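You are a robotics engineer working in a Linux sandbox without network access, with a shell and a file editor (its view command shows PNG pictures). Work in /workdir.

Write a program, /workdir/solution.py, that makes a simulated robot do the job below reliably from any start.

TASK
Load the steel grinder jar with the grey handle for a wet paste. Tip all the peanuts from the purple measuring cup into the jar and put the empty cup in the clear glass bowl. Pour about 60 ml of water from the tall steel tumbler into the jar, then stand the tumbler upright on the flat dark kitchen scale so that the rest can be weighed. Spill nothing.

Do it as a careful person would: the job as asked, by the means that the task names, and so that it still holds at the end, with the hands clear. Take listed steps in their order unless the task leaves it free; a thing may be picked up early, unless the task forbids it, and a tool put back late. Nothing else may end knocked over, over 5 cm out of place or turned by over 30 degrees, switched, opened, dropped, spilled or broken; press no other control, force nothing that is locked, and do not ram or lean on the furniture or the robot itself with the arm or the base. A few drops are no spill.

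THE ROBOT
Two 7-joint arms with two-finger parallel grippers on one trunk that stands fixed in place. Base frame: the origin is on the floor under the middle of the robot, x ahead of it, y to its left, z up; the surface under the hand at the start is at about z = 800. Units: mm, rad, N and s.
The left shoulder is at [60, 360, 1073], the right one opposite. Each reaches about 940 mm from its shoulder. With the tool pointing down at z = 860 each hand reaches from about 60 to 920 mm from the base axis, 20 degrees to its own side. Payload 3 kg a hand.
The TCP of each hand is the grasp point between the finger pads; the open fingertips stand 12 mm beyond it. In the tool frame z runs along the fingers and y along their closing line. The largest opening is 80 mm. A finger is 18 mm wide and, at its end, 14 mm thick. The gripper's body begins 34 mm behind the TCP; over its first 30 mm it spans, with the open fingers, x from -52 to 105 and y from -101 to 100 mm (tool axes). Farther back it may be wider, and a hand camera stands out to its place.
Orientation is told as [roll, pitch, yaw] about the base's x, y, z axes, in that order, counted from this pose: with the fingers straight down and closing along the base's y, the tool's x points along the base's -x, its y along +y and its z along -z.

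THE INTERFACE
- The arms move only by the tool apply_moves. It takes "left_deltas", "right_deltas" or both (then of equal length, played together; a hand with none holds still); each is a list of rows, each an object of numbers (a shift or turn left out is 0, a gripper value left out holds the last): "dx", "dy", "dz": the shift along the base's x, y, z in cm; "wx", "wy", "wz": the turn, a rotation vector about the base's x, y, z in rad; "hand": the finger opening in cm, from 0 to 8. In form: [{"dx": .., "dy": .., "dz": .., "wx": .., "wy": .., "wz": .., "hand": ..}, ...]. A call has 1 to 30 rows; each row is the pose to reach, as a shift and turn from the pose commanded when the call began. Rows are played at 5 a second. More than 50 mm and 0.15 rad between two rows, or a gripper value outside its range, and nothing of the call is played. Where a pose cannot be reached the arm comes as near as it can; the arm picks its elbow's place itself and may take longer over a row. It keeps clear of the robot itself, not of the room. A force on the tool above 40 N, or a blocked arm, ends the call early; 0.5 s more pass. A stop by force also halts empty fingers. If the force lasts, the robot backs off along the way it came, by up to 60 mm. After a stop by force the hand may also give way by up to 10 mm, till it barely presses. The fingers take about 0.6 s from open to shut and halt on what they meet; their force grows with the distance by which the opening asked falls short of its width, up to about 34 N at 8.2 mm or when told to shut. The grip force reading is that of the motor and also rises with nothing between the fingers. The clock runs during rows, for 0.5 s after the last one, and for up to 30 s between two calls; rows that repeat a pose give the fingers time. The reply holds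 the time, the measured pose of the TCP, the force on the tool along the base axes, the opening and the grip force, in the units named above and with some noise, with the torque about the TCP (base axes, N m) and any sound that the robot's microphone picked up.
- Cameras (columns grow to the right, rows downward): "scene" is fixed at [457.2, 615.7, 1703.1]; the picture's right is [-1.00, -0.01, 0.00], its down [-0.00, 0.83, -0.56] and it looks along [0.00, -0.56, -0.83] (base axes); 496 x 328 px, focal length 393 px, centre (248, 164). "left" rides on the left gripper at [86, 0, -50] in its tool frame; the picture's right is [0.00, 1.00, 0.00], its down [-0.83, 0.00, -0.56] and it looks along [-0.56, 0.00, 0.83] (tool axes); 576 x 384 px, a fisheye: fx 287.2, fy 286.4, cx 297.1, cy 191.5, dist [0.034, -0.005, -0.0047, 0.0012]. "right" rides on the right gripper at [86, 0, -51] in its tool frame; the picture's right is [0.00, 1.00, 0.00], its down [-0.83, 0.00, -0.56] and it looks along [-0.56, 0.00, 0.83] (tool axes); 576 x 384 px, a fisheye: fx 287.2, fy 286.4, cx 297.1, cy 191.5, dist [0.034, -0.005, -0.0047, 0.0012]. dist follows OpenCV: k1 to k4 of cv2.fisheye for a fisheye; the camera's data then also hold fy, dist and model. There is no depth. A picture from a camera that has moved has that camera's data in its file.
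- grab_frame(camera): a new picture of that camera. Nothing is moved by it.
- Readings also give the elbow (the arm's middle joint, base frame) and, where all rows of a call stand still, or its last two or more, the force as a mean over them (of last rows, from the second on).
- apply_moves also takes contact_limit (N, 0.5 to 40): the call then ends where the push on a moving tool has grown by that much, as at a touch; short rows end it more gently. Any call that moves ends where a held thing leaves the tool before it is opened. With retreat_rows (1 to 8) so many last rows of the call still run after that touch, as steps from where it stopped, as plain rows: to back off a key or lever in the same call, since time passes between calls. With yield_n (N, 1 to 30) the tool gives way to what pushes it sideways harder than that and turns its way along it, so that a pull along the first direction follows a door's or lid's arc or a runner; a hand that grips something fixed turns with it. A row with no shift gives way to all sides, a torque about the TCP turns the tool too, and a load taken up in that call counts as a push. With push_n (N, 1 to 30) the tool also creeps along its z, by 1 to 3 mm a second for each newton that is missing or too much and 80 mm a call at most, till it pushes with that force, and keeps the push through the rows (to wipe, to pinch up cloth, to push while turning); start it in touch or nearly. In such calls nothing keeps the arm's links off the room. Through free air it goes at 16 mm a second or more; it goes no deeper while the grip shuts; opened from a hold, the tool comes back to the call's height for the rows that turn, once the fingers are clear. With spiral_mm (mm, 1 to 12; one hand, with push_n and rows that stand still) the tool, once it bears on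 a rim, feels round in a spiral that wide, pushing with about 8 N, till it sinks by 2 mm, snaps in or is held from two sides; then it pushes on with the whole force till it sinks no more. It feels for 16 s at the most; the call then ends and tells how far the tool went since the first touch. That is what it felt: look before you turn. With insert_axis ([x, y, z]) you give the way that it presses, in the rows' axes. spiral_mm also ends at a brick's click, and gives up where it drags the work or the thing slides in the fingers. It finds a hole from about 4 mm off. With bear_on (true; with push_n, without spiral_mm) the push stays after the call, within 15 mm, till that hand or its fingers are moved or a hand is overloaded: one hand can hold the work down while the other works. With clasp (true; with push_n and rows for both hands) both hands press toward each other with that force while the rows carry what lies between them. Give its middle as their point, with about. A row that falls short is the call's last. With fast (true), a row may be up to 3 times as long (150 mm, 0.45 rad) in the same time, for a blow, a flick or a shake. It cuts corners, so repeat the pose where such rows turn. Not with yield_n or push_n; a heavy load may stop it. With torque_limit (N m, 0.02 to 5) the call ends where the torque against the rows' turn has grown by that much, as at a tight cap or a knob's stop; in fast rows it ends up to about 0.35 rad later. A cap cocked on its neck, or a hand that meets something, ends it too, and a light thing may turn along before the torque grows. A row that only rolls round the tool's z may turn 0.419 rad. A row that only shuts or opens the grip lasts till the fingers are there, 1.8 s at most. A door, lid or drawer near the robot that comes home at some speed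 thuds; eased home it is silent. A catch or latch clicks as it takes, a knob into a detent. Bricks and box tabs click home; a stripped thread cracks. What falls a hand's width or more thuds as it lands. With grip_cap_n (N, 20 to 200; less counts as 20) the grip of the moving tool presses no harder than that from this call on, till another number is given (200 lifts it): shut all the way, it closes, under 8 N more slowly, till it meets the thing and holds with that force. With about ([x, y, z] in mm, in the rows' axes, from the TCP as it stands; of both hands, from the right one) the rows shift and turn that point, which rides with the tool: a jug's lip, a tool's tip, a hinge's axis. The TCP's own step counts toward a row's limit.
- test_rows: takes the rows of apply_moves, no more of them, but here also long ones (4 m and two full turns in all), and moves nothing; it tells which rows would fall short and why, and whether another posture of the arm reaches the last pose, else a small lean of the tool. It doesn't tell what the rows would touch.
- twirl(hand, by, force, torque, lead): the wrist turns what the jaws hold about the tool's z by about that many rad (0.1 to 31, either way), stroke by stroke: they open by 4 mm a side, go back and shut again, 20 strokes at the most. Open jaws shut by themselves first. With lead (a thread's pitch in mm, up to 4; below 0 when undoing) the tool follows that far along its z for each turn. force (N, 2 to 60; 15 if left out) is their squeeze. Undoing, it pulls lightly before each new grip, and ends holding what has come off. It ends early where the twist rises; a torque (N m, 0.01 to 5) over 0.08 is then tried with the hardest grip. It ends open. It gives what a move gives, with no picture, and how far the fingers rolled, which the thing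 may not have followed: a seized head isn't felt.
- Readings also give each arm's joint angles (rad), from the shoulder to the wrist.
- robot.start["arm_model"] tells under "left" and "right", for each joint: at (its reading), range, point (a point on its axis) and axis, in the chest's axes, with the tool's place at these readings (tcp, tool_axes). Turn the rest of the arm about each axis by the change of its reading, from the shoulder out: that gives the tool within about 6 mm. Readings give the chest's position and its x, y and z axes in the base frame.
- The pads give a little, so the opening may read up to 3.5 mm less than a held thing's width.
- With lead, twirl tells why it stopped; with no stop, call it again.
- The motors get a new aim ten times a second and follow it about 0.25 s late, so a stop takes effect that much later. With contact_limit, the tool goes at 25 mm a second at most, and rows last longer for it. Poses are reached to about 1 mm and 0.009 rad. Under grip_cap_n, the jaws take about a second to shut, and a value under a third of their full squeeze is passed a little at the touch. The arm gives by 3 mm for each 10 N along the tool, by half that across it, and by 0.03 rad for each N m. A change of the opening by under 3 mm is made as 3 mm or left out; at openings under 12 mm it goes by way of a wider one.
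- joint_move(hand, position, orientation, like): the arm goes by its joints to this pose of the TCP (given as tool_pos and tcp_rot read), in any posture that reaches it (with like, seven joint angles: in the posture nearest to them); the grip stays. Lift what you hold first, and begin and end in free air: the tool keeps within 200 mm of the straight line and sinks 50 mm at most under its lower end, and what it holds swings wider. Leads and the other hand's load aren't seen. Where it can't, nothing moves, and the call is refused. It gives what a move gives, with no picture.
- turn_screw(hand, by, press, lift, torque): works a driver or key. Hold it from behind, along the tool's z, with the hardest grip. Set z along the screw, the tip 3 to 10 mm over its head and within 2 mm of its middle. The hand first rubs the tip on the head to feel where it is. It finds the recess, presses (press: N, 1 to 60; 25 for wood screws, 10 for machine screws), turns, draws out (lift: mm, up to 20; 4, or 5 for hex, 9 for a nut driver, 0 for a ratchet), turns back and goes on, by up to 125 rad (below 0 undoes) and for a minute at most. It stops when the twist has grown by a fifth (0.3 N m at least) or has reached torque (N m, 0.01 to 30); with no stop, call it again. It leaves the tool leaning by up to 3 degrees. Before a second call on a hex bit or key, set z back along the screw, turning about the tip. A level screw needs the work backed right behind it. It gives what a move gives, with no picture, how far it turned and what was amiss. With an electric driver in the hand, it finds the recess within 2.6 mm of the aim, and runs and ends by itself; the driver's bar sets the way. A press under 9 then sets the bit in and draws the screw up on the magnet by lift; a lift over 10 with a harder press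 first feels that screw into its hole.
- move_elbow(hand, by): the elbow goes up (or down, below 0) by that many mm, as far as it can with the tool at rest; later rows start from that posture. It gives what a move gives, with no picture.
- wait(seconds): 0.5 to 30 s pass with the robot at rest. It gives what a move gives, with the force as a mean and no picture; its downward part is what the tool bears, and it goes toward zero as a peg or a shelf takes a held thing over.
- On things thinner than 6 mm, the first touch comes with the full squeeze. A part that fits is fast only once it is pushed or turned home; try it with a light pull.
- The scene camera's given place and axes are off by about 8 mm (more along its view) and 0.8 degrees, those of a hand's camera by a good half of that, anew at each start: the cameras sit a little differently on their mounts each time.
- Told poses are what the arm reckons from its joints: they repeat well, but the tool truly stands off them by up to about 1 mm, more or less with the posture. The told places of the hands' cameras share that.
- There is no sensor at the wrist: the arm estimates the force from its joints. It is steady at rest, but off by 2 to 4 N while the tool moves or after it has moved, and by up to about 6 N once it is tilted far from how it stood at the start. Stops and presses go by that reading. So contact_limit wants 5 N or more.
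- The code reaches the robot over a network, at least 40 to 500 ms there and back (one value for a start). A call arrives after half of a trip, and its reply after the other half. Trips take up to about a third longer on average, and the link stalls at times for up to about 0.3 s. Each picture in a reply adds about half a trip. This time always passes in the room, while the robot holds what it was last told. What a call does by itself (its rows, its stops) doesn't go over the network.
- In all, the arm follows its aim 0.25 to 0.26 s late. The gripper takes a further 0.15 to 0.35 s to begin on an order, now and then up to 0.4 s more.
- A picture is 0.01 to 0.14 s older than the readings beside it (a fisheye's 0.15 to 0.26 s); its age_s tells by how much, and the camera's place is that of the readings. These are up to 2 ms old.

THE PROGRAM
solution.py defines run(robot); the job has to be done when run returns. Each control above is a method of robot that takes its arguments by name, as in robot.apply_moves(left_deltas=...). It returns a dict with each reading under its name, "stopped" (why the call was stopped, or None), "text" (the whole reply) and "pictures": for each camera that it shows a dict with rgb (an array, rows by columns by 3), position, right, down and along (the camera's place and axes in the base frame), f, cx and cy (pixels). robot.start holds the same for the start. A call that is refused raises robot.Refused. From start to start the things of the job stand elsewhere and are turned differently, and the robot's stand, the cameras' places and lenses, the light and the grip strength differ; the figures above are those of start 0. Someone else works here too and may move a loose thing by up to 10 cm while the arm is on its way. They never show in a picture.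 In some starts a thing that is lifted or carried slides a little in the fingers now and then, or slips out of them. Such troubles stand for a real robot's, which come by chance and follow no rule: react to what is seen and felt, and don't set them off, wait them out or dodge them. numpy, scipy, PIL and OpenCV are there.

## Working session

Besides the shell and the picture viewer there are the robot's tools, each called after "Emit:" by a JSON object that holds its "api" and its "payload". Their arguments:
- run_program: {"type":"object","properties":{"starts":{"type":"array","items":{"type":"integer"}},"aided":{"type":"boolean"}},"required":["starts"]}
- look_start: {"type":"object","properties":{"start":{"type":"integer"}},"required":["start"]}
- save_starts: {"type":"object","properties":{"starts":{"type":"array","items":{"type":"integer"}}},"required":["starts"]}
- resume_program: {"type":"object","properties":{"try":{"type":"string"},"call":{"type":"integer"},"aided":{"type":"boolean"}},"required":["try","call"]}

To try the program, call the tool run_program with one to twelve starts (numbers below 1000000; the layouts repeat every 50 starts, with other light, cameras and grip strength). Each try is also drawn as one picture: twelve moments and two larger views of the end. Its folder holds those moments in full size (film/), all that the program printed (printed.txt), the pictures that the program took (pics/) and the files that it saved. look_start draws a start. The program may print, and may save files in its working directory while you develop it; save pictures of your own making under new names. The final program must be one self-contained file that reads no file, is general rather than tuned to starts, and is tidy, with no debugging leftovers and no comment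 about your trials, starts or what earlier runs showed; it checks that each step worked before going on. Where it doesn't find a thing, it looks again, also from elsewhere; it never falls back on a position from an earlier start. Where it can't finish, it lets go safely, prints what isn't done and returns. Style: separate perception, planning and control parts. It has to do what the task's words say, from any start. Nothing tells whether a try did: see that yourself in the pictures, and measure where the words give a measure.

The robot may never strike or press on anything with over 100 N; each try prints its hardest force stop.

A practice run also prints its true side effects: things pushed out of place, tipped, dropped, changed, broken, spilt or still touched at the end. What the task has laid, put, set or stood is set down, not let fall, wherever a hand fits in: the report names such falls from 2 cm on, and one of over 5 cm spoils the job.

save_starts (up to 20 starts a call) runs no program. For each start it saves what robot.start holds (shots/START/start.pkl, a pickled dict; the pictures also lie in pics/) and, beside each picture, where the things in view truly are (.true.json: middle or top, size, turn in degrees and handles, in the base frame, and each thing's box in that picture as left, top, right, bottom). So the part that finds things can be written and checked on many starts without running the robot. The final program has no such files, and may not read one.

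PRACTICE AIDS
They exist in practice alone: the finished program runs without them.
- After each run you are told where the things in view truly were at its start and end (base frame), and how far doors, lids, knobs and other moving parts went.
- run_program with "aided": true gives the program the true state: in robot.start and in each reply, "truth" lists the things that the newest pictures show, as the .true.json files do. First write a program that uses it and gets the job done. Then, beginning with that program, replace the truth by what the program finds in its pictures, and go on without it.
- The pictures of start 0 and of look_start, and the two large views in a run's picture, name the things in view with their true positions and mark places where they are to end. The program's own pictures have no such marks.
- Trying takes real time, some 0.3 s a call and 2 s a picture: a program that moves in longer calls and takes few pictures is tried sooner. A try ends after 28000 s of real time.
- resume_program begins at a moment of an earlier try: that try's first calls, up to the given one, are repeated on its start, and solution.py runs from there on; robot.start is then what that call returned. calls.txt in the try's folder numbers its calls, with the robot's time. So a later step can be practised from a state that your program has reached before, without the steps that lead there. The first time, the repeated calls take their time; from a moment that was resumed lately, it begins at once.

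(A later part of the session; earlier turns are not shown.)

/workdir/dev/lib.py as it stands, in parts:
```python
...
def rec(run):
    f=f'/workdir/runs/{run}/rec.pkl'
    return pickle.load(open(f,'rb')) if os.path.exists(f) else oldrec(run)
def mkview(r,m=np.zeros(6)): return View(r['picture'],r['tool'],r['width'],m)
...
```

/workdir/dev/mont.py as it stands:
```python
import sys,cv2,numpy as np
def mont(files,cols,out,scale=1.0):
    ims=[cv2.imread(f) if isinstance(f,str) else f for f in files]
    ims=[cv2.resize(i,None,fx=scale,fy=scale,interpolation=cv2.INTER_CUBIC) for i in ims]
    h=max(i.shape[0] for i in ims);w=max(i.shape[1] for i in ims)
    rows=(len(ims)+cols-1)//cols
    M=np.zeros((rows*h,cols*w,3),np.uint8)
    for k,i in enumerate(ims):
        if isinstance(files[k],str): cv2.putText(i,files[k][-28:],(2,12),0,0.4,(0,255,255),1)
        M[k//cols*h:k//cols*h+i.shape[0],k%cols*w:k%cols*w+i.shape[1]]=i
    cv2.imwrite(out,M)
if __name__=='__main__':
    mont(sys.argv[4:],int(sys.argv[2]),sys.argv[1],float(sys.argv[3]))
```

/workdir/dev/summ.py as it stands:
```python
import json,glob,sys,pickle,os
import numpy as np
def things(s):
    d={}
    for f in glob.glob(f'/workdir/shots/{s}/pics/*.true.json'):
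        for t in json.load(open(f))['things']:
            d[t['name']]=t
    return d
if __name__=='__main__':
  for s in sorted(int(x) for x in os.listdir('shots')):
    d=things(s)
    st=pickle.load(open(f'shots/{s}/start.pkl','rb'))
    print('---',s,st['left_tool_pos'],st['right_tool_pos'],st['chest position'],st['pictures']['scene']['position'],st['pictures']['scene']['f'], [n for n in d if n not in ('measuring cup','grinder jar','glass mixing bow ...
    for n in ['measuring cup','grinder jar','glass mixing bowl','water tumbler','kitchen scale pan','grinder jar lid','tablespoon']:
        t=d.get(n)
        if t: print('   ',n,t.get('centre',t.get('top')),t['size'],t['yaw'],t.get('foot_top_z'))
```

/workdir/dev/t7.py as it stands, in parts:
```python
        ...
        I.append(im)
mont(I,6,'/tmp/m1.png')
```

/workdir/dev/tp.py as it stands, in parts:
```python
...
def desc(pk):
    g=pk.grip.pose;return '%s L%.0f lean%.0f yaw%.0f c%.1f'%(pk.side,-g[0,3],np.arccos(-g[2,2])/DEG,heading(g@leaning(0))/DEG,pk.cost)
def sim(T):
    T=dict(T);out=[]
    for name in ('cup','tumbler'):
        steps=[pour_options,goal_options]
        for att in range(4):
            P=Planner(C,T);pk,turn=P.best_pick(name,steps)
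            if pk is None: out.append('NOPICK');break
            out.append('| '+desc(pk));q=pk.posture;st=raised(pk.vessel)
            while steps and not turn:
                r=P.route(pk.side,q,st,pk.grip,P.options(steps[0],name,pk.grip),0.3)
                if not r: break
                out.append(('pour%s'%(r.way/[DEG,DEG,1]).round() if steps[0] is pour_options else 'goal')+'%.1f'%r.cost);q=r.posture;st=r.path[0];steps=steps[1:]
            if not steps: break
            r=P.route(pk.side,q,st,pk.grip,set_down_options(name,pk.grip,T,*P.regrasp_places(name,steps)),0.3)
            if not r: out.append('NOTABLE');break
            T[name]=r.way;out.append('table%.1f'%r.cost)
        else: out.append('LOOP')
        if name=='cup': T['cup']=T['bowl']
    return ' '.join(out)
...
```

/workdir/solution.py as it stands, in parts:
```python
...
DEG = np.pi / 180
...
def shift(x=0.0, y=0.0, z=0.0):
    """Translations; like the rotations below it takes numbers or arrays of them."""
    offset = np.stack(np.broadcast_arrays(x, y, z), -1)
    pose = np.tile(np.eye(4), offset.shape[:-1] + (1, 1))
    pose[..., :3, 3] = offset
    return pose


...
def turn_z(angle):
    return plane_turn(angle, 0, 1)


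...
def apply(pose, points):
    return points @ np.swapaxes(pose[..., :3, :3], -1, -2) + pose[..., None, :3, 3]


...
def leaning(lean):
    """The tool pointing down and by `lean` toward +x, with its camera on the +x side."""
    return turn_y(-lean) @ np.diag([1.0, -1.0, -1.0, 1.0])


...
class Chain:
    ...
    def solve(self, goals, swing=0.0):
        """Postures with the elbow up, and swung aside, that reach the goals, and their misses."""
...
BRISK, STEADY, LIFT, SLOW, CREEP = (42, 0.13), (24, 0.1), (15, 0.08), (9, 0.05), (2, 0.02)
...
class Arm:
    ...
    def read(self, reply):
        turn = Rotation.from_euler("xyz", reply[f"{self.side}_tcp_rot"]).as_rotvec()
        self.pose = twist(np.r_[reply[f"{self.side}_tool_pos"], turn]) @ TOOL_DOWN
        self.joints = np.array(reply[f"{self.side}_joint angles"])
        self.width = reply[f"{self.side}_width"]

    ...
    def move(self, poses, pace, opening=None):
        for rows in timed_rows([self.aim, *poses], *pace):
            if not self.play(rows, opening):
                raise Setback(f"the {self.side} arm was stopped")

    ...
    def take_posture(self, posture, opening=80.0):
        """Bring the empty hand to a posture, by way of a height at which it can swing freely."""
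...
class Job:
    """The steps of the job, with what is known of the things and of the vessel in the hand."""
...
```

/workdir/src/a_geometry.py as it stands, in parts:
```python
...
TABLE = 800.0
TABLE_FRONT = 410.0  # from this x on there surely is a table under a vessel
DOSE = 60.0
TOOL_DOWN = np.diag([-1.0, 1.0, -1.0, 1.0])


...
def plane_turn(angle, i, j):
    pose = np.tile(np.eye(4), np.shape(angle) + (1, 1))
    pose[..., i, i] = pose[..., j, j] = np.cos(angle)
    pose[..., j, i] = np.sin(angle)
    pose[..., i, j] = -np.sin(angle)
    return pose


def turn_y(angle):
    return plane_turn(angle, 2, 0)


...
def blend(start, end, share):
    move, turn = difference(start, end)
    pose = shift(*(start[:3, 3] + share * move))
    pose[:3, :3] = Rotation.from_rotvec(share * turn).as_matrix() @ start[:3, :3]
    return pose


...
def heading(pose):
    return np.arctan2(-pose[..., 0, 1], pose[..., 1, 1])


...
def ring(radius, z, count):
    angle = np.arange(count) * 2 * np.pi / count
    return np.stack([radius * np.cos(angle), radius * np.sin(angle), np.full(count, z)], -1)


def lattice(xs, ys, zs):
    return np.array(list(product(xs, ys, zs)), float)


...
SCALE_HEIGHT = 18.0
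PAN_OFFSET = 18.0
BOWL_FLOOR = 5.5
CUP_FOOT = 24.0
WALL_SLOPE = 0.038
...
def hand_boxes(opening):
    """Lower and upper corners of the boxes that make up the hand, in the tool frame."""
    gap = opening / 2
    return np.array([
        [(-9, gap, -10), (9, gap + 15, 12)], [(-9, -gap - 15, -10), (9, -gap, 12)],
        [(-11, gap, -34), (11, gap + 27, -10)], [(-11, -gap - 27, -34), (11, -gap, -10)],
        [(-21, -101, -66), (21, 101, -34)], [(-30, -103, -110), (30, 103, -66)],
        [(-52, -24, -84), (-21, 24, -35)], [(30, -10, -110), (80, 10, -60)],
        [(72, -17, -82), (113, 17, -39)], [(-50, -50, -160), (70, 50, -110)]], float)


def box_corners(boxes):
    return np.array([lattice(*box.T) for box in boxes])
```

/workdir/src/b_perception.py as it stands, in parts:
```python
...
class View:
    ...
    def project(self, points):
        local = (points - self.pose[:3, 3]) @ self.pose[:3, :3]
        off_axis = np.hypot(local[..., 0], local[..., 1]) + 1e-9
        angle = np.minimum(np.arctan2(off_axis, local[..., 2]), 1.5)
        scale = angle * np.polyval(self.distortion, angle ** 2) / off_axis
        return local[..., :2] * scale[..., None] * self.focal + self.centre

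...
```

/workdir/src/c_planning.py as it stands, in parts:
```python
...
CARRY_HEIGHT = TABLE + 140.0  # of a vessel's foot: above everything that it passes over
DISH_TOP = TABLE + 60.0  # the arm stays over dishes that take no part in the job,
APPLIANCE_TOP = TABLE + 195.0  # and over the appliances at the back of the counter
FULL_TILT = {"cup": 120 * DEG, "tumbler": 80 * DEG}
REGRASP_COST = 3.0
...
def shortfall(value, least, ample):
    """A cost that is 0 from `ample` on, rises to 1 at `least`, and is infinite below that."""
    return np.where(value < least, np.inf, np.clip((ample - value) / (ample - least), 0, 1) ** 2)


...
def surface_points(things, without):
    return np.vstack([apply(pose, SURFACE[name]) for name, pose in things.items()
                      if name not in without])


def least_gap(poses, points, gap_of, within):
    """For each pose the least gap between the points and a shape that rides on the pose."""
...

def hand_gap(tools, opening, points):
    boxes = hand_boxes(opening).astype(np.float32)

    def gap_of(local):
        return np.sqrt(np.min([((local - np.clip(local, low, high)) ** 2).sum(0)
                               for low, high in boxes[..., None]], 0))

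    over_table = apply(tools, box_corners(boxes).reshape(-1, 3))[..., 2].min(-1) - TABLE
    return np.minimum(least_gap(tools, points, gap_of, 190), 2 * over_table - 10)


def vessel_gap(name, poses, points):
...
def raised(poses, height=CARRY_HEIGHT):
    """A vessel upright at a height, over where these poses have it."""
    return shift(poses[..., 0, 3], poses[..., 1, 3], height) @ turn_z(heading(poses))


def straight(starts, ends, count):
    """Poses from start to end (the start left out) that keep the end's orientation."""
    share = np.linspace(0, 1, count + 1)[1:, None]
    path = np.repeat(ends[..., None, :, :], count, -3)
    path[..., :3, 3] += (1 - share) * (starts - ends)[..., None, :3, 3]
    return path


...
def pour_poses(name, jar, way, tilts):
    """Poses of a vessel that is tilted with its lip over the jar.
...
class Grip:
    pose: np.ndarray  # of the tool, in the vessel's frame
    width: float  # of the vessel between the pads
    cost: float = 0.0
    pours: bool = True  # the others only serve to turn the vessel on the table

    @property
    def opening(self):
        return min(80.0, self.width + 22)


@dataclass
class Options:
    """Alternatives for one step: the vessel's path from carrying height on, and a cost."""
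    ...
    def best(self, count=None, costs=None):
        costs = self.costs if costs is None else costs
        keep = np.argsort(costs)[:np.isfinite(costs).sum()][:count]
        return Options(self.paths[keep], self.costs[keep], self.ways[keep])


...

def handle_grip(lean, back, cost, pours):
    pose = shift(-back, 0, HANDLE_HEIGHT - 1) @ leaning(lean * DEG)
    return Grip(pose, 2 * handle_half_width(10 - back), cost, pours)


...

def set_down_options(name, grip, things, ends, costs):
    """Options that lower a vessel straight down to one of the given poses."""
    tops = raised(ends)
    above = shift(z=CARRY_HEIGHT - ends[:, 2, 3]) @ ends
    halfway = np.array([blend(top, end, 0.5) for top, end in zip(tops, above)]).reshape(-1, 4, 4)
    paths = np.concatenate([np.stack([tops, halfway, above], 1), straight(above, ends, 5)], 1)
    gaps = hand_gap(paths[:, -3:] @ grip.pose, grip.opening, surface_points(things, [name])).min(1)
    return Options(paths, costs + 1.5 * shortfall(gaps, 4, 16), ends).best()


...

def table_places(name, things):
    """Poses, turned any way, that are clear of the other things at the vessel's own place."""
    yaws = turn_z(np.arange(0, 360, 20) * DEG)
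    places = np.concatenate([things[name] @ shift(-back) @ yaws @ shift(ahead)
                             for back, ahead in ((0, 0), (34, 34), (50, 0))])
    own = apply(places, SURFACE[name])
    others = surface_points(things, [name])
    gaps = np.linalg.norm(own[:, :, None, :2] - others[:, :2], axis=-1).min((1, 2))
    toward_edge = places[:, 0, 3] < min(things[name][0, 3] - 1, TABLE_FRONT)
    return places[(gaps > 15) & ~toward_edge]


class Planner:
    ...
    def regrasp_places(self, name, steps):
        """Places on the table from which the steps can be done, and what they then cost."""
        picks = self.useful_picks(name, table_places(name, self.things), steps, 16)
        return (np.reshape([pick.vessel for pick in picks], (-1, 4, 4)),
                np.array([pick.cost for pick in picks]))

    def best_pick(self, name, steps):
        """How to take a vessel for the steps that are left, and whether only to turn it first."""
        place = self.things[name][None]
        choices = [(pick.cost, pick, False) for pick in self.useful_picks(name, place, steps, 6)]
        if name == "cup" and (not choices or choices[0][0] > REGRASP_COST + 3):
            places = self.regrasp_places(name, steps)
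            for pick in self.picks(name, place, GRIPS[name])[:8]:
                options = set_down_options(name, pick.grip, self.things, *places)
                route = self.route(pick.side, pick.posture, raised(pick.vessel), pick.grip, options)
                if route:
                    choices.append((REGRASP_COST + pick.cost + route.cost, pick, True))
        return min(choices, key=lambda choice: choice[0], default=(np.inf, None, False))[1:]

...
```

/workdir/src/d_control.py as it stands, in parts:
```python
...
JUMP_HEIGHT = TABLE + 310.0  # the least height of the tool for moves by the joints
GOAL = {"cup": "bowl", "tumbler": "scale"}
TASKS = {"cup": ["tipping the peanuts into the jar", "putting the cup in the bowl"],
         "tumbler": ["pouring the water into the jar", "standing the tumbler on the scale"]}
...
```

View /workdir/runs/014_start0/film.png

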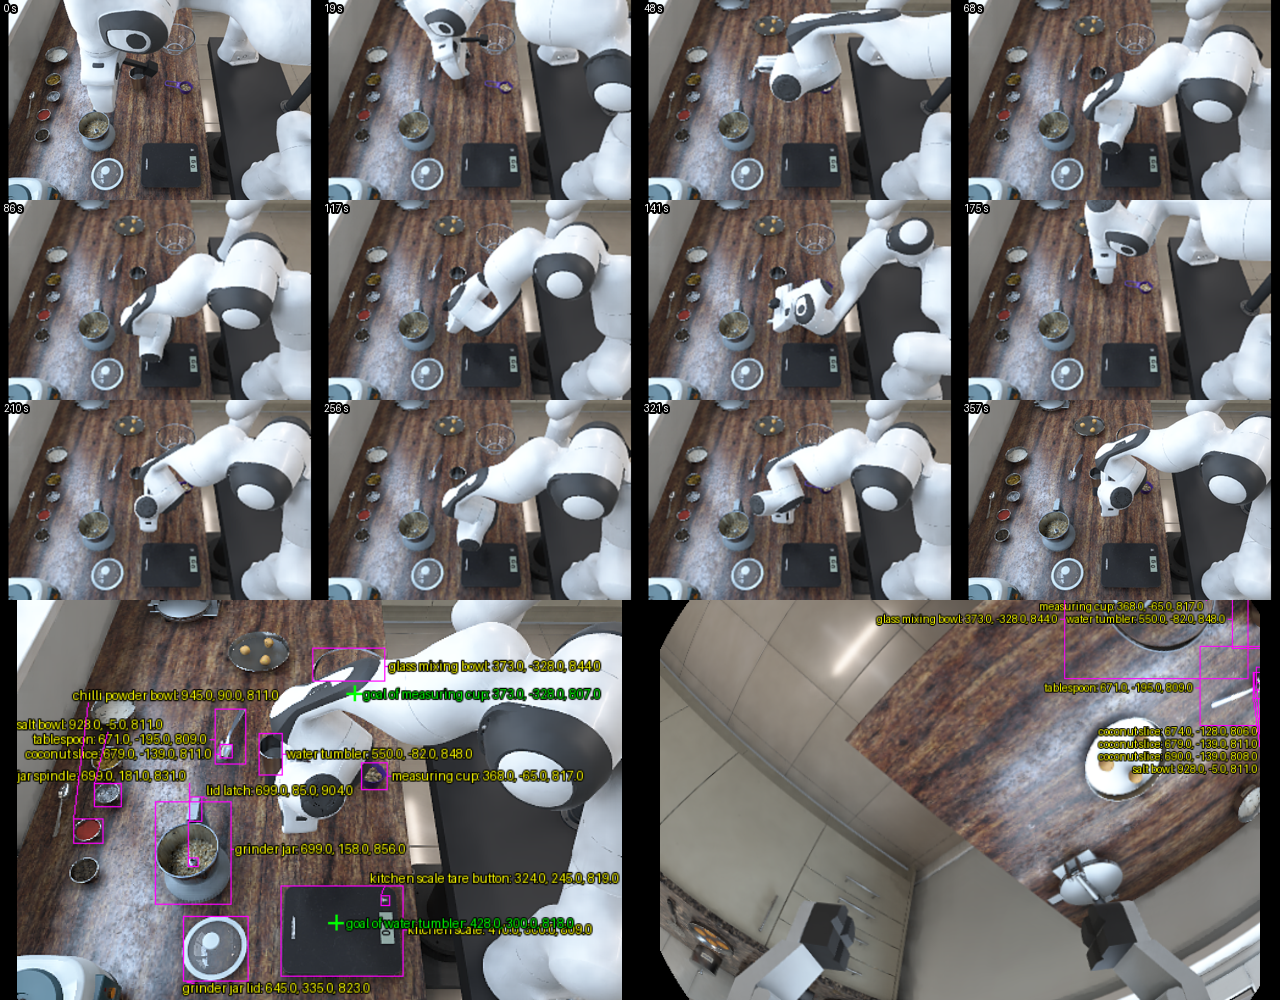

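```bash
cd /workdir && cat > dev/x_hull2.py <<'E'

import pickle
def run(robot):
    job=Job(robot);L,R=job.arms['left'],job.arms['right'];REC=[]
    def go(a,p): a.take_posture(a.chain.solve(p[None])[0][0],66)
    # right camera looks along +y
    T=turn_z(90*DEG)@leaning(90*DEG);T=turn_z(-90*DEG)@leaning(-56*DEG)
    cam=apply(T,np.array([[86.,0,-51]]))[0]
    go(L,shift(520,200,1050)@turn_z(np.pi)@leaning(0))
    go(R,shift(*(np.array([520,-130,1050+40])-cam))@T)
    for yaw,y,x in((180,110,520),(180,110,480),(180,110,600),(270,60,520),(90,30,520)):
        L.move([shift(x,y,1050)@turn_z(yaw*DEG)@leaning(0)] if yaw!=90 else [shift(x,100,1050)@turn_z(np.pi)@leaning(0),shift(x,y,1050)@turn_z(yaw*DEG)@leaning(0)],BRISK)
        L.read(robot.wait(seconds=.7));REC.append(dict(picture=robot.grab_frame(camera='right')['pictures']['right'],tool=R.pose,width=R.width,other=L.pose,tag=''))
    pickle.dump(REC,open('rec.pkl','wb'))
E
cat src/[a-d]_*.py dev/x_hull2.py > solution.py
```

```text
(no output)
```

Emit:
{"api": "run_program", "payload": {"starts": [0], "aided": true}}

```text
start 0: the program ran to its end; ended at 31 s after 19 calls; force stops 0; side effects: none; picture: runs/015_start0/film.png
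truly, at the start (base frame, mm): measuring cup middle [368.0, -65.0, 817.0], turned -12.0 degrees; grinder jar middle [699.0, 158.0, 856.0], turned 90.0 degrees; glass mixing bowl middle [373.0, -328.0, 844.0], turned 163.0 degrees; water tumbler middle [550.0, -82.0, 848.0], turned 16.0 degrees; kitchen scale pan top [428.0, 300.0, 818.0], turned -90.0 degrees; lid latch middle [699.0, 85.0, 904.0], slid to 0.0 (shut 0.0, open 9.0); coconut slice middle [679.0, -139.0, 811.0], turned -102.0 degrees; tablespoon middle [671.0, -195.0, 809.0], turned -101.0 degrees; coconut slice middle [690.0, -139.0, 808.0], turned -101.0 degrees; coconut slice middle [674.0, -128.0, 806.0], turned -101.0 degrees; jar spindle middle [699.0, 181.0, 831.0], turned to -0.0 degrees (shut 0.0, open 360.0); grinder jar lid middle [645.0, 335.0, 823.0], turned -90.0 degrees
truly, at the end (base frame, mm): measuring cup middle [368.0, -65.0, 817.0], turned -12.0 degrees; grinder jar middle [699.0, 158.0, 856.0], turned 90.0 degrees; glass mixing bowl middle [373.0, -328.0, 844.0], turned 163.0 degrees; water tumbler middle [550.0, -82.0, 848.0], turned 16.0 degrees; kitchen scale pan top [428.0, 300.0, 818.0], turned -90.0 degrees; lid latch middle [699.0, 85.0, 904.0], slid to 0.0 (shut 0.0, open 9.0); jar spindle middle [699.0, 181.0, 831.0], turned to -0.0 degrees (shut 0.0, open 360.0); coconut slice middle [674.0, -128.0, 806.0], turned -101.0 degrees; coconut slice middle [679.0, -139.0, 811.0], turned -102.0 degrees; coconut slice middle [690.0, -139.0, 808.0], turned -101.0 degrees; tablespoon middle [671.0, -195.0, 809.0], turned -101.0 degrees; kitchen scale tare button middle [324.0, 245.0, 819.0], slid to -0.0 (shut 0.0, open 2.0); kitchen scale middle [410.0, 300.0, 809.0],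 turned -90.0 degrees; grinder jar lid middle [645.0, 335.0, 823.0], turned -90.0 degrees
truly, parts that move: lid latch slides from 0 (shut) to 9 (open) mm: 0 at the start, 0 to 0 on the way, 0 at the end; jar spindle turns from 0 (shut) to 360 (open) degrees: -0 at the start, -0 to -0 on the way, -0 at the end; kitchen scale tare button slides from 0 (shut) to 2 (open) mm: -0 at the start, -0 to -0 on the way, -0 at the end; pulse button slides from 0 (shut) to 4 (open) mm: -0 at the start, -0 to -0 on the way, -0 at the end
```

```bash
cd /workdir && cat > dev/t11.py <<'E'
from lib import *
R=rec('015_start0');I=[]
for k,r in enumerate(R):
    if k==0: continue
    v=mkview(r);rgb=r['picture']['rgb'].astype(np.float32)
    u,z=np.meshgrid(np.arange(-120,120,1/3),np.arange(-125,20,1/3))
    P=np.stack([u,0*u,z],-1) if k<3 else np.stack([0*u,u,z],-1)
    px=v.project(apply(r['other'],P)).astype(np.float32)
    im=cv2.remap(rgb,px,None,cv2.INTER_CUBIC)[...,::-1];im=np.ascontiguousarray((255*(im.clip(0,255)/255)**.7).astype(np.uint8))
    for a in range(-120,120,20):
        cv2.line(im,((a+120)*3,0),((a+120)*3,500),(0,200,0),1);cv2.putText(im,str(a),((a+120)*3+2,430),0,.4,(0,0,255),1)
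    for a in range(-120,20,20):
        cv2.line(im,(0,(a+125)*3),(720,(a+125)*3),(0,200,0),1);cv2.putText(im,str(a),(2,(a+125)*3-2),0,.4,(0,0,255),1)
    I.append(im)
cv2.imwrite('/tmp/m1.png',np.vstack([np.hstack(I[:2]),np.hstack(I[2:])]))
E
python3 dev/t11.py
```

```text
(no output)
```

View /tmp/m1.png

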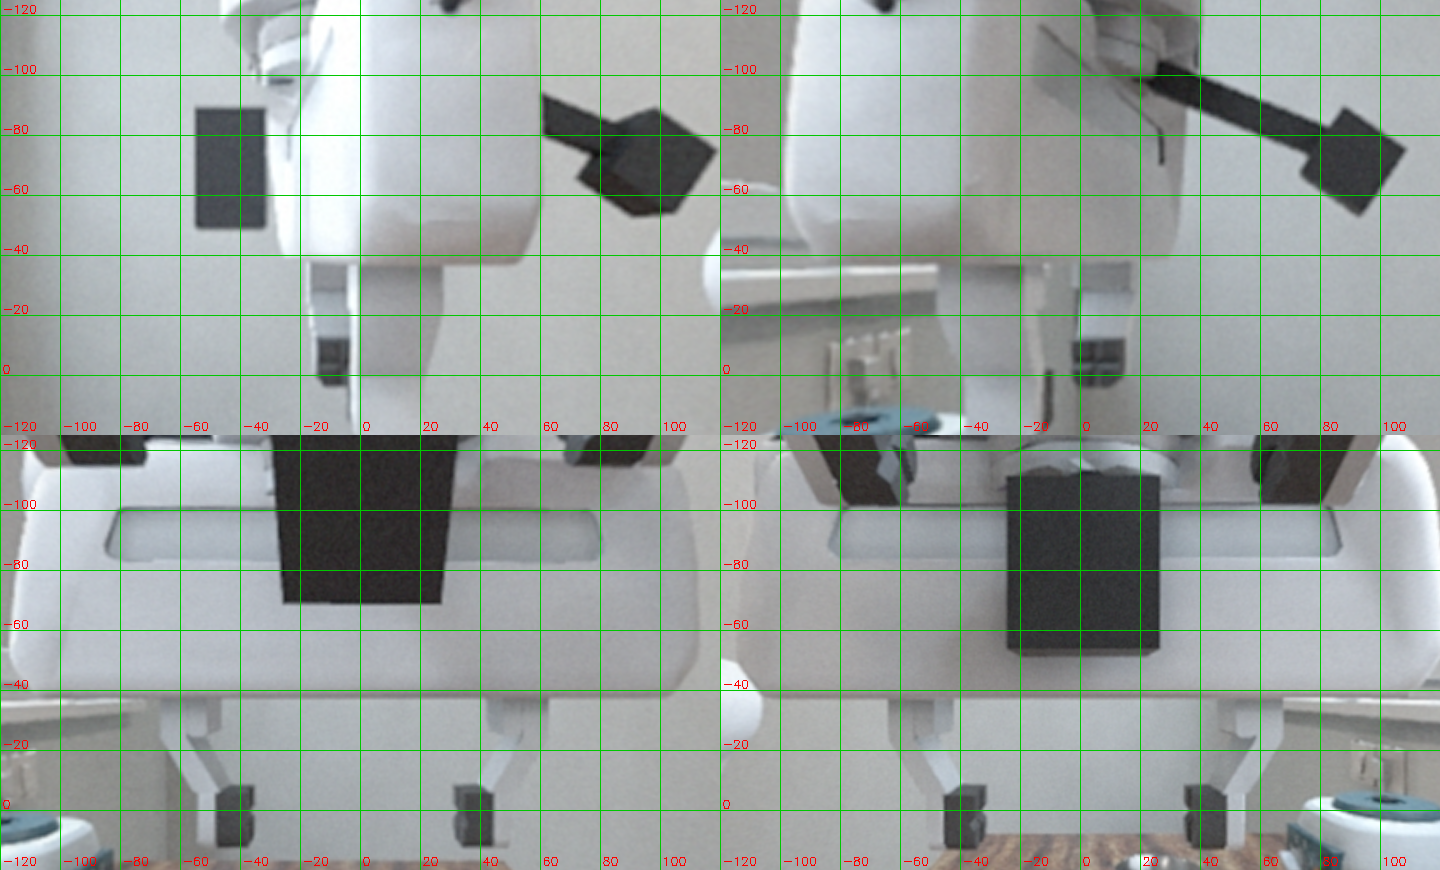

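```bash
cd /workdir && python3 - <<'E'
import re
p='src/a_geometry.py';s=open(p).read()
a=s.index("        [(-9, gap, -10)");b=s.index("def box_corners")
s=s[:a]+'''        [(-9, gap, -11), (9, gap + 15, 12)], [(-9, -gap - 15, -11), (9, -gap, 12)],
        [(-11, gap, -37), (11, gap + 27, -11)], [(-11, -gap - 27, -37), (11, -gap, -11)],
        [(-20, -101, -66), (20, 101, -37)], [(-30, -103, -110), (30, 103, -66)],
        [(-52, -19, -86), (-20, 19, -44)], [(30, -10, -110), (80, 10, -72)],
        [(73, -22, -89), (108, 22, -52)], [(-50, -50, -160), (70, 50, -110)]], float)


'''+s[b:]
open(p,'w').write(s)
E
cat > dev/t12.py <<'E'
from lib import *
prof=np.array([(0,5.5),(46,5.5),(60,14),(79,36),(90,62),(92.5,88),(96.5,88),(96.5,80)])
pp=np.vstack([np.linspace(a,b,30) for a,b in zip(prof,prof[1:])])
from scipy.spatial import cKDTree
tr=cKDTree(pp)
def gap(P):
    r=np.hypot(P[:,0],P[:,1]);d=tr.query(np.c_[r,P[:,2]])[0]
    under=(P[:,2]<np.interp(r,prof[:6,0],prof[:6,1]))&(r<96.5)
    return np.where(under,-d,d)
def edges(boxes):
    out=[]
    for c in box_corners(boxes):
        for a,b in combinations(c,2):
            if (a!=b).sum()==1: out.append(np.linspace(a,b,int(np.abs(a-b).max()/3)+2))
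    return np.vstack(out)
H=edges(hand_boxes(70)[:9])
CUP=np.vstack([ring(22,0,24),ring(24.3,2.5,24),ring(29,35,24),[[33,0,35]]]);HD=lattice(range(-96,-30,6),(-15,15),(28,34))
for lean,gz in((36,33),(32,29)):
  G=shift(z=gz)@leaning(lean*DEG);res=[]
  for tl,ro,x,y in product((-8,0,6,12,20),(0,6,10,14,18,22),(-10,0,10,20),(0,10,20,25,30,35,40,45)):
    T=shift(x,y,0)@plane_turn(ro*DEG,1,2)@leaning(tl*DEG);V=T@np.linalg.inv(G)
    P=apply(V,CUP);r=np.hypot(P[:,0],P[:,1]);z=(np.interp(r,prof[:6,0],prof[:6,1])-P[:,2]).max()
    T=shift(z=z)@T;V=shift(z=z)@V
    g=gap(apply(T,H));res.append((g.min(),gap(apply(V,HD)).min(),apply(V,np.array([[-8,0,18.]]))[0,2]-23.5,(P[:,2]+z).min()-5.5,tl,ro,x,y,z,*H[g.argmin()]))
  res=np.array(res);res=res[res[:,1]>4]
  for lim in(14,17,20,24):
    r=res[res[:,2]<lim];print(lean,gz,'fall<',lim);print(r[np.argsort(-r[:,0])[:4]].round(1))
E
python3 dev/t12.py
```

```text
36 33 fall< 14
[[  1.4  10.6  12.7   0.    6.   10.   10.   25.   45.1 -30.  103.  -66. ]
 [  0.5  14.3  10.9   0.   12.   10.   20.   25.   44.7   9.  -50.   12. ]
 [  0.2  19.6  12.7   0.    6.   10.   20.   25.   45.1   9.  -50.   12. ]
 [ -0.3  10.1  12.9   0.    6.   14.   10.   30.   45.1  30.  103.  -66. ]]
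36 33 fall< 17
[[  4.2  12.9  14.3   0.    0.   10.    0.   25.   45.1 -30.  103.  -66. ]
 [  2.3   6.4  14.3   0.    0.   10.  -10.   25.   45.1 -20.  101.  -60.2]
 [  2.3  19.2  14.3   0.    0.   10.   10.   25.   45.1  20.  101.  -60.2]
 [  1.7  12.6  14.2   0.    0.    6.    0.   20.   45.1 -20.  -74.3 -37. ]]
36 33 fall< 20
[[  4.2  12.9  14.3   0.    0.   10.    0.   25.   45.1 -30.  103.  -66. ]
 [  2.3   6.4  14.3   0.    0.   10.  -10.   25.   45.1 -20.  101.  -60.2]
 [  2.3  19.2  14.3   0.    0.   10.   10.   25.   45.1  20.  101.  -60.2]
 [  1.7  12.6  14.2   0.    0.    6.    0.   20.   45.1 -20.  -74.3 -37. ]]
36 33 fall< 24
[[  4.2  12.9  14.3   0.    0.   10.    0.   25.   45.1 -30.  103.  -66. ]
 [  2.3   6.4  14.3   0.    0.   10.  -10.   25.   45.1 -20.  101.  -60.2]
 [  2.3  19.2  14.3   0.    0.   10.   10.   25.   45.1  20.  101.  -60.2]
 [  1.7  12.6  14.2   0.    0.    6.    0.   20.   45.1 -20.  -74.3 -37. ]]
32 29 fall< 14
[[  0.9   7.5  13.3   0.    0.   10.    0.   25.   41.8 -30.  103.  -66. ]
 [  0.9  15.2  13.3   0.    0.   10.   10.   25.   41.8  21.4 103.  -66. ]
 [  0.4   8.8  11.5   0.    6.   10.   10.   25.   41.3 -20.  -74.3 -37. ]
 [ -0.3   8.6  13.3   0.    0.   10.    0.   20.   41.8 -20.  101.  -63.1]]
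32 29 fall< 17
[[  0.9   7.5  13.3   0.    0.   10.    0.   25.   41.8 -30.  103.  -66. ]
 [  0.9  15.2  13.3   0.    0.   10.   10.   25.   41.8  21.4 103.  -66. ]
 [  0.4   8.8  11.5   0.    6.   10.   10.   25.   41.3 -20.  -74.3 -37. ]
 [ -0.3   8.6  13.3   0.    0.   10.    0.   20.   41.8 -20.  101.  -63.1]]
32 29 fall< 20
[[  0.9   7.5  13.3   0.    0.   10.    0.   25.   41.8 -30.  103.  -66. ]
 [  0.9  15.2  13.3   0.    0.   10.   10.   25.   41.8  21.4 103.  -66. ]
 [  0.4   8.8  11.5   0.    6.   10.   10.   25.   41.3 -20.  -74.3 -37. ]
 [ -0.3   8.6  13.3   0.    0.   10.    0.   20.   41.8 -20.  101.  -63.1]]
32 29 fall< 24
[[  0.9   7.5  13.3   0.    0.   10.    0.   25.   41.8 -30.  103.  -66. ]
 [  0.9  15.2  13.3   0.    0.   10.   10.   25.   41.8  21.4 103.  -66. ]
 [  0.4   8.8  11.5   0.    6.   10.   10.   25.   41.3 -20.  -74.3 -37. ]
 [ -0.3   8.6  13.3   0.    0.   10.    0.   20.   41.8 -20.  101.  -63.1]]
```

```bash
cd /workdir && python3 - <<'E'
p='src/c_planning.py';s=open(p).read()
a=s.index("def handle_grip");b=s.index("def set_down_options")
s=s[:a]+'''def cup_grip(lean, yaw, pours):
    """The cup is taken by its body: its thin handle pivots between the pads and works loose."""
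    pose = shift(z=33 if pours else 30) @ turn_z(yaw * DEG) @ leaning(lean * DEG)
    return Grip(pose, 57.0, abs(np.sin(yaw * DEG)), pours)


GRIPS = {
    "cup": [cup_grip(lean, yaw, True) for lean, yaw in product((36, 28), (0, -20, 20))]
    + [cup_grip(lean, yaw, False) for lean, yaw in product((18, 0), (0, -25, 25, 180, 155, 205))],
    "tumbler": [Grip(shift(z=81) @ leaning(34 * DEG), 70.0)]}


def pour_options(name, grip, things):
    lips = np.arange(-40, 41, 20) * DEG
    between_fingers = np.cos(lips - heading(grip.pose @ leaning(0))) > np.cos(45 * DEG)
    ways = lattice(np.arange(0, 360, 15) * DEG, lips[between_fingers], [0])
    tilts = np.linspace(0, FULL_TILT[name], 13)
    points = surface_points(things, [name, "scale"])
    costs = np.full(len(ways), np.inf)
    for extra in (0, 8, 16, 24):
        todo = np.flatnonzero(costs > extra / 16)
        trial = ways[todo] * [1, 1, 0] + [0, 0, extra]
        poses = pour_poses(name, things["jar"], trial, tilts)
        tools = poses @ grip.pose
        cost = (extra / 16 + shortfall(vessel_gap(name, poses, points).min(1), 5.5, 7.5)
                + 1.5 * shortfall(hand_gap(tools, grip.width, points).min(1), 5, 16)
                + shortfall(hand_bottom(tools, grip.width).min(1), DISH_TOP - 10, DISH_TOP))
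        better = cost < costs[todo]
        costs[todo[better]], ways[todo[better]] = cost[better], trial[better]
    costs += (ways[:, 1] / {"cup": 40 * DEG, "tumbler": 20 * DEG}[name]) ** 2
    poses = pour_poses(name, things["jar"], ways, tilts)
    return Options(np.concatenate([raised(poses[:, :1]), poses], 1), costs, ways).best()


'''+s[b:]
a=s.index("def set_down_options");b=s.index("def table_places")
s=s[:a]+'''def set_down_options(grip, ends, costs, points):
    """Options that lower a vessel straight down to one of the given poses, clear of the points."""
    tops = raised(ends)
    above = shift(z=CARRY_HEIGHT - ends[:, 2, 3]) @ ends
    halfway = np.array([blend(top, end, 0.5) for top, end in zip(tops, above)]).reshape(-1, 4, 4)
    paths = np.concatenate([np.stack([tops, halfway, above], 1), straight(above, ends, 5)], 1)
    gaps = hand_gap(paths[:, -3:] @ grip.pose, OPEN, points).min(1)
    return Options(paths, costs + 1.5 * shortfall(gaps, 4, 16), ends).best()


def goal_options(name, grip, things):
    """The tumbler stands on the pan, the cup on the bowl's floor.

    The hand is wider than the bowl; rolled a little and off the middle, one end of it dips in.
    """
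    yaws = np.arange(0, 360, 15) * DEG
    if name == "tumbler":
        ends = things["scale"] @ shift(PAN_OFFSET, 0, SCALE_HEIGHT) @ turn_z(yaws)
    else:
        yaw, side = lattice(yaws, (-1, 1), [0]).T[:2]
        tools = things["bowl"] @ turn_z(yaw) @ shift(0, 25 * side) @ turn_x(10 * DEG * side) @ leaning(0)
        ends = tools @ np.linalg.inv(grip.pose)
        ends[:, 2, 3] += TABLE + BOWL_FLOOR - apply(ends, ring(CUP_FOOT, 0, 24))[..., 2].min(1)
    return set_down_options(grip, ends, np.zeros(len(ends)), surface_points(things, [name, GOAL[name]]))


'''+s[b:]
s=s.replace('''    over_table = apply(tools, box_corners(boxes).reshape(-1, 3))[..., 2].min(-1) - TABLE
    return np.minimum(least_gap(tools, points, gap_of, 190), 2 * over_table - 10)
''','''    return np.minimum(least_gap(tools, points, gap_of, 190), 2 * (hand_bottom(tools, opening) - TABLE) - 10)
''')
s=s.replace('''def hand_gap(''','''def hand_bottom(tools, opening):
    return apply(tools, box_corners(hand_boxes(opening)))[..., 2].min(-1)


def hand_gap(''')
s=s.replace('''
    @property
    def opening(self):
        return min(80.0, self.width + 22)
''','')
s=s.replace("grip.opening","OPEN")
s=s.replace("options = set_down_options(name, pick.grip, self.things, *places)","options = set_down_options(pick.grip, *places, surface_points(self.things, [name]))")
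s=s.replace('''FULL_TILT =''','''GOAL = {"cup": "bowl", "tumbler": "scale"}
FULL_TILT =''')
open(p,'w').write(s)
p='src/a_geometry.py';s=open(p).read()
s=s.replace("return np.array([lattice(*box.T) for box in boxes])","return np.vstack([lattice(*box.T) for box in boxes])")
s=s.replace("def turn_y(","def turn_x(angle):\n    return plane_turn(angle, 1, 2)\n\n\ndef turn_y(")
s=s.replace("DOSE = 60.0\n","DOSE = 60.0\nOPEN = 80.0\n").replace("CUP_FOOT = 24.0","CUP_FOOT = 23.0")
open(p,'w').write(s)
p='dev/tp.py';s=open(p).read()
s=s.replace("set_down_options(name,pk.grip,T,*P.regrasp_places(name,steps))","set_down_options(pk.grip,*P.regrasp_places(name,steps),surface_points(T,[name]))")
s=s.replace("'%s L%.0f lean%.0f yaw%.0f c%.1f'%(pk.side,-g[0,3],","'%s lean%.0f yaw%.0f c%.1f'%(pk.side[0],").replace("(r.way/[DEG,DEG,1]).round()","(r.way/[DEG,DEG,1]).round().astype(int).tolist()")
open(p,'w').write(s)
E
python3 - <<'E'
import sys;sys.path.insert(0,'/workdir/dev')
from lib import *
R=rec('008_start0');mont([np.ascontiguousarray(R[i]['picture']['rgb'][:250,150:450,::-1]) for i in range(10,17)],7,'/tmp/m1.png',0.7)
E
(python3 dev/tp.py 0 10 >/tmp/a.txt 2>&1 & python3 dev/tp.py 10 20 > /tmp/b.txt 2>&1; wait); cat /tmp/a.txt /tmp/b.txt
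```

```text
0 | l lean36 yaw-0 c4.0 pour[105, 0, 24]2.8 goal0.7 | l lean34 yaw-0 c0.6 pour[30, 0, 0]0.4 goal0.2 6s
1 | l lean36 yaw-0 c4.5 pour[240, 0, 24]3.3 goal0.3 | l lean34 yaw-0 c0.5 pour[60, 0, 0]0.3 goal0.2 7s
2 | l lean36 yaw-0 c8.6 pour[240, 20, 24]3.1 NOTABLE | r lean34 yaw-0 c0.7 pour[120, 0, 0]0.4 goal0.1 8s
3 | l lean36 yaw-0 c10.0 pour[255, 0, 24]3.9 table1.1 | r lean28 yaw-0 c0.7 goal0.5 | l lean34 yaw-0 c1.4 pour[255, 0, 8]1.0 goal0.2 11s
4 | l lean36 yaw-0 c8.5 pour[105, 0, 24]3.2 table2.0 | r lean28 yaw-0 c1.3 goal0.9 | l lean34 yaw-0 c0.4 pour[60, 0, 0]0.2 goal0.2 13s
5 NOPICK | l lean34 yaw-0 c2.3 pour[75, 20, 0]1.9 goal0.2 6s
6 NOPICK | l lean34 yaw-0 c6.3 pour[60, 20, 0]3.8 goal0.5 6s
7 | l lean0 yaw180 c0.0 table6.1 | l lean36 yaw-0 c5.9 pour[240, 0, 24]4.4 goal0.3 | l lean34 yaw-0 c1.3 pour[45, 0, 0]0.8 goal0.2 15s
8 | l lean36 yaw-0 c9.8 pour[90, 20, 24]4.2 table1.8 | r lean28 yaw-0 c0.9 goal0.6 | l lean34 yaw-0 c0.5 pour[45, 0, 0]0.3 goal0.2 11s
9 NOPICK | l lean34 yaw-0 c2.2 pour[60, 20, 0]1.7 goal0.2 8s
10 | r lean0 yaw155 c0.5 table3.8 | l lean36 yaw-0 c3.4 pour[120, 0, 24]2.7 goal0.4 | l lean34 yaw-0 c0.6 pour[30, 0, 0]0.4 goal0.2 14s
11 NOPICK | r lean34 yaw-0 c1.6 pour[300, -20, 0]1.4 goal0.1 6s
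12 NOPICK | l lean34 yaw-0 c4.6 pour[75, 20, 0]3.0 goal0.4 7s
13 | l lean0 yaw-0 c0.0 table4.8 | l lean36 yaw-0 c4.6 pour[240, 20, 24]3.4 goal0.4 | l lean34 yaw-0 c0.7 pour[45, 0, 0]0.5 goal0.2 17s
14 | l lean18 yaw180 c0.0 table4.6 | l lean36 yaw-0 c4.3 pour[240, 0, 24]3.2 goal0.3 | l lean34 yaw-0 c0.6 pour[60, 0, 0]0.3 goal0.2 15s
15 | l lean36 yaw-0 c11.9 pour[105, 20, 24]5.3 table2.2 | r lean28 yaw-0 c1.4 goal0.9 | l lean34 yaw-0 c0.4 pour[60, 0, 0]0.2 goal0.2 11s
16 | l lean36 yaw-0 c9.5 pour[105, 20, 24]3.9 goal4.6 | l lean34 yaw-0 c0.5 pour[60, 0, 0]0.3 goal0.2 11s
17 | l lean36 yaw-0 c8.4 pour[240, 20, 24]3.0 NOTABLE | r lean34 yaw-0 c0.4 pour[300, 0, 0]0.2 goal0.1 8s
18 | l lean18 yaw-0 c0.0 table5.3 | l lean36 yaw-0 c5.2 pour[90, 20, 24]3.9 goal0.8 | l lean34 yaw-0 c0.6 pour[60, 0, 0]0.3 goal0.2 14s
19 | l lean36 yaw-0 c5.2 pour[255, 0, 24]3.8 goal0.3 | l lean34 yaw-0 c0.5 pour[60, 0, 0]0.3 goal0.2 6s
```

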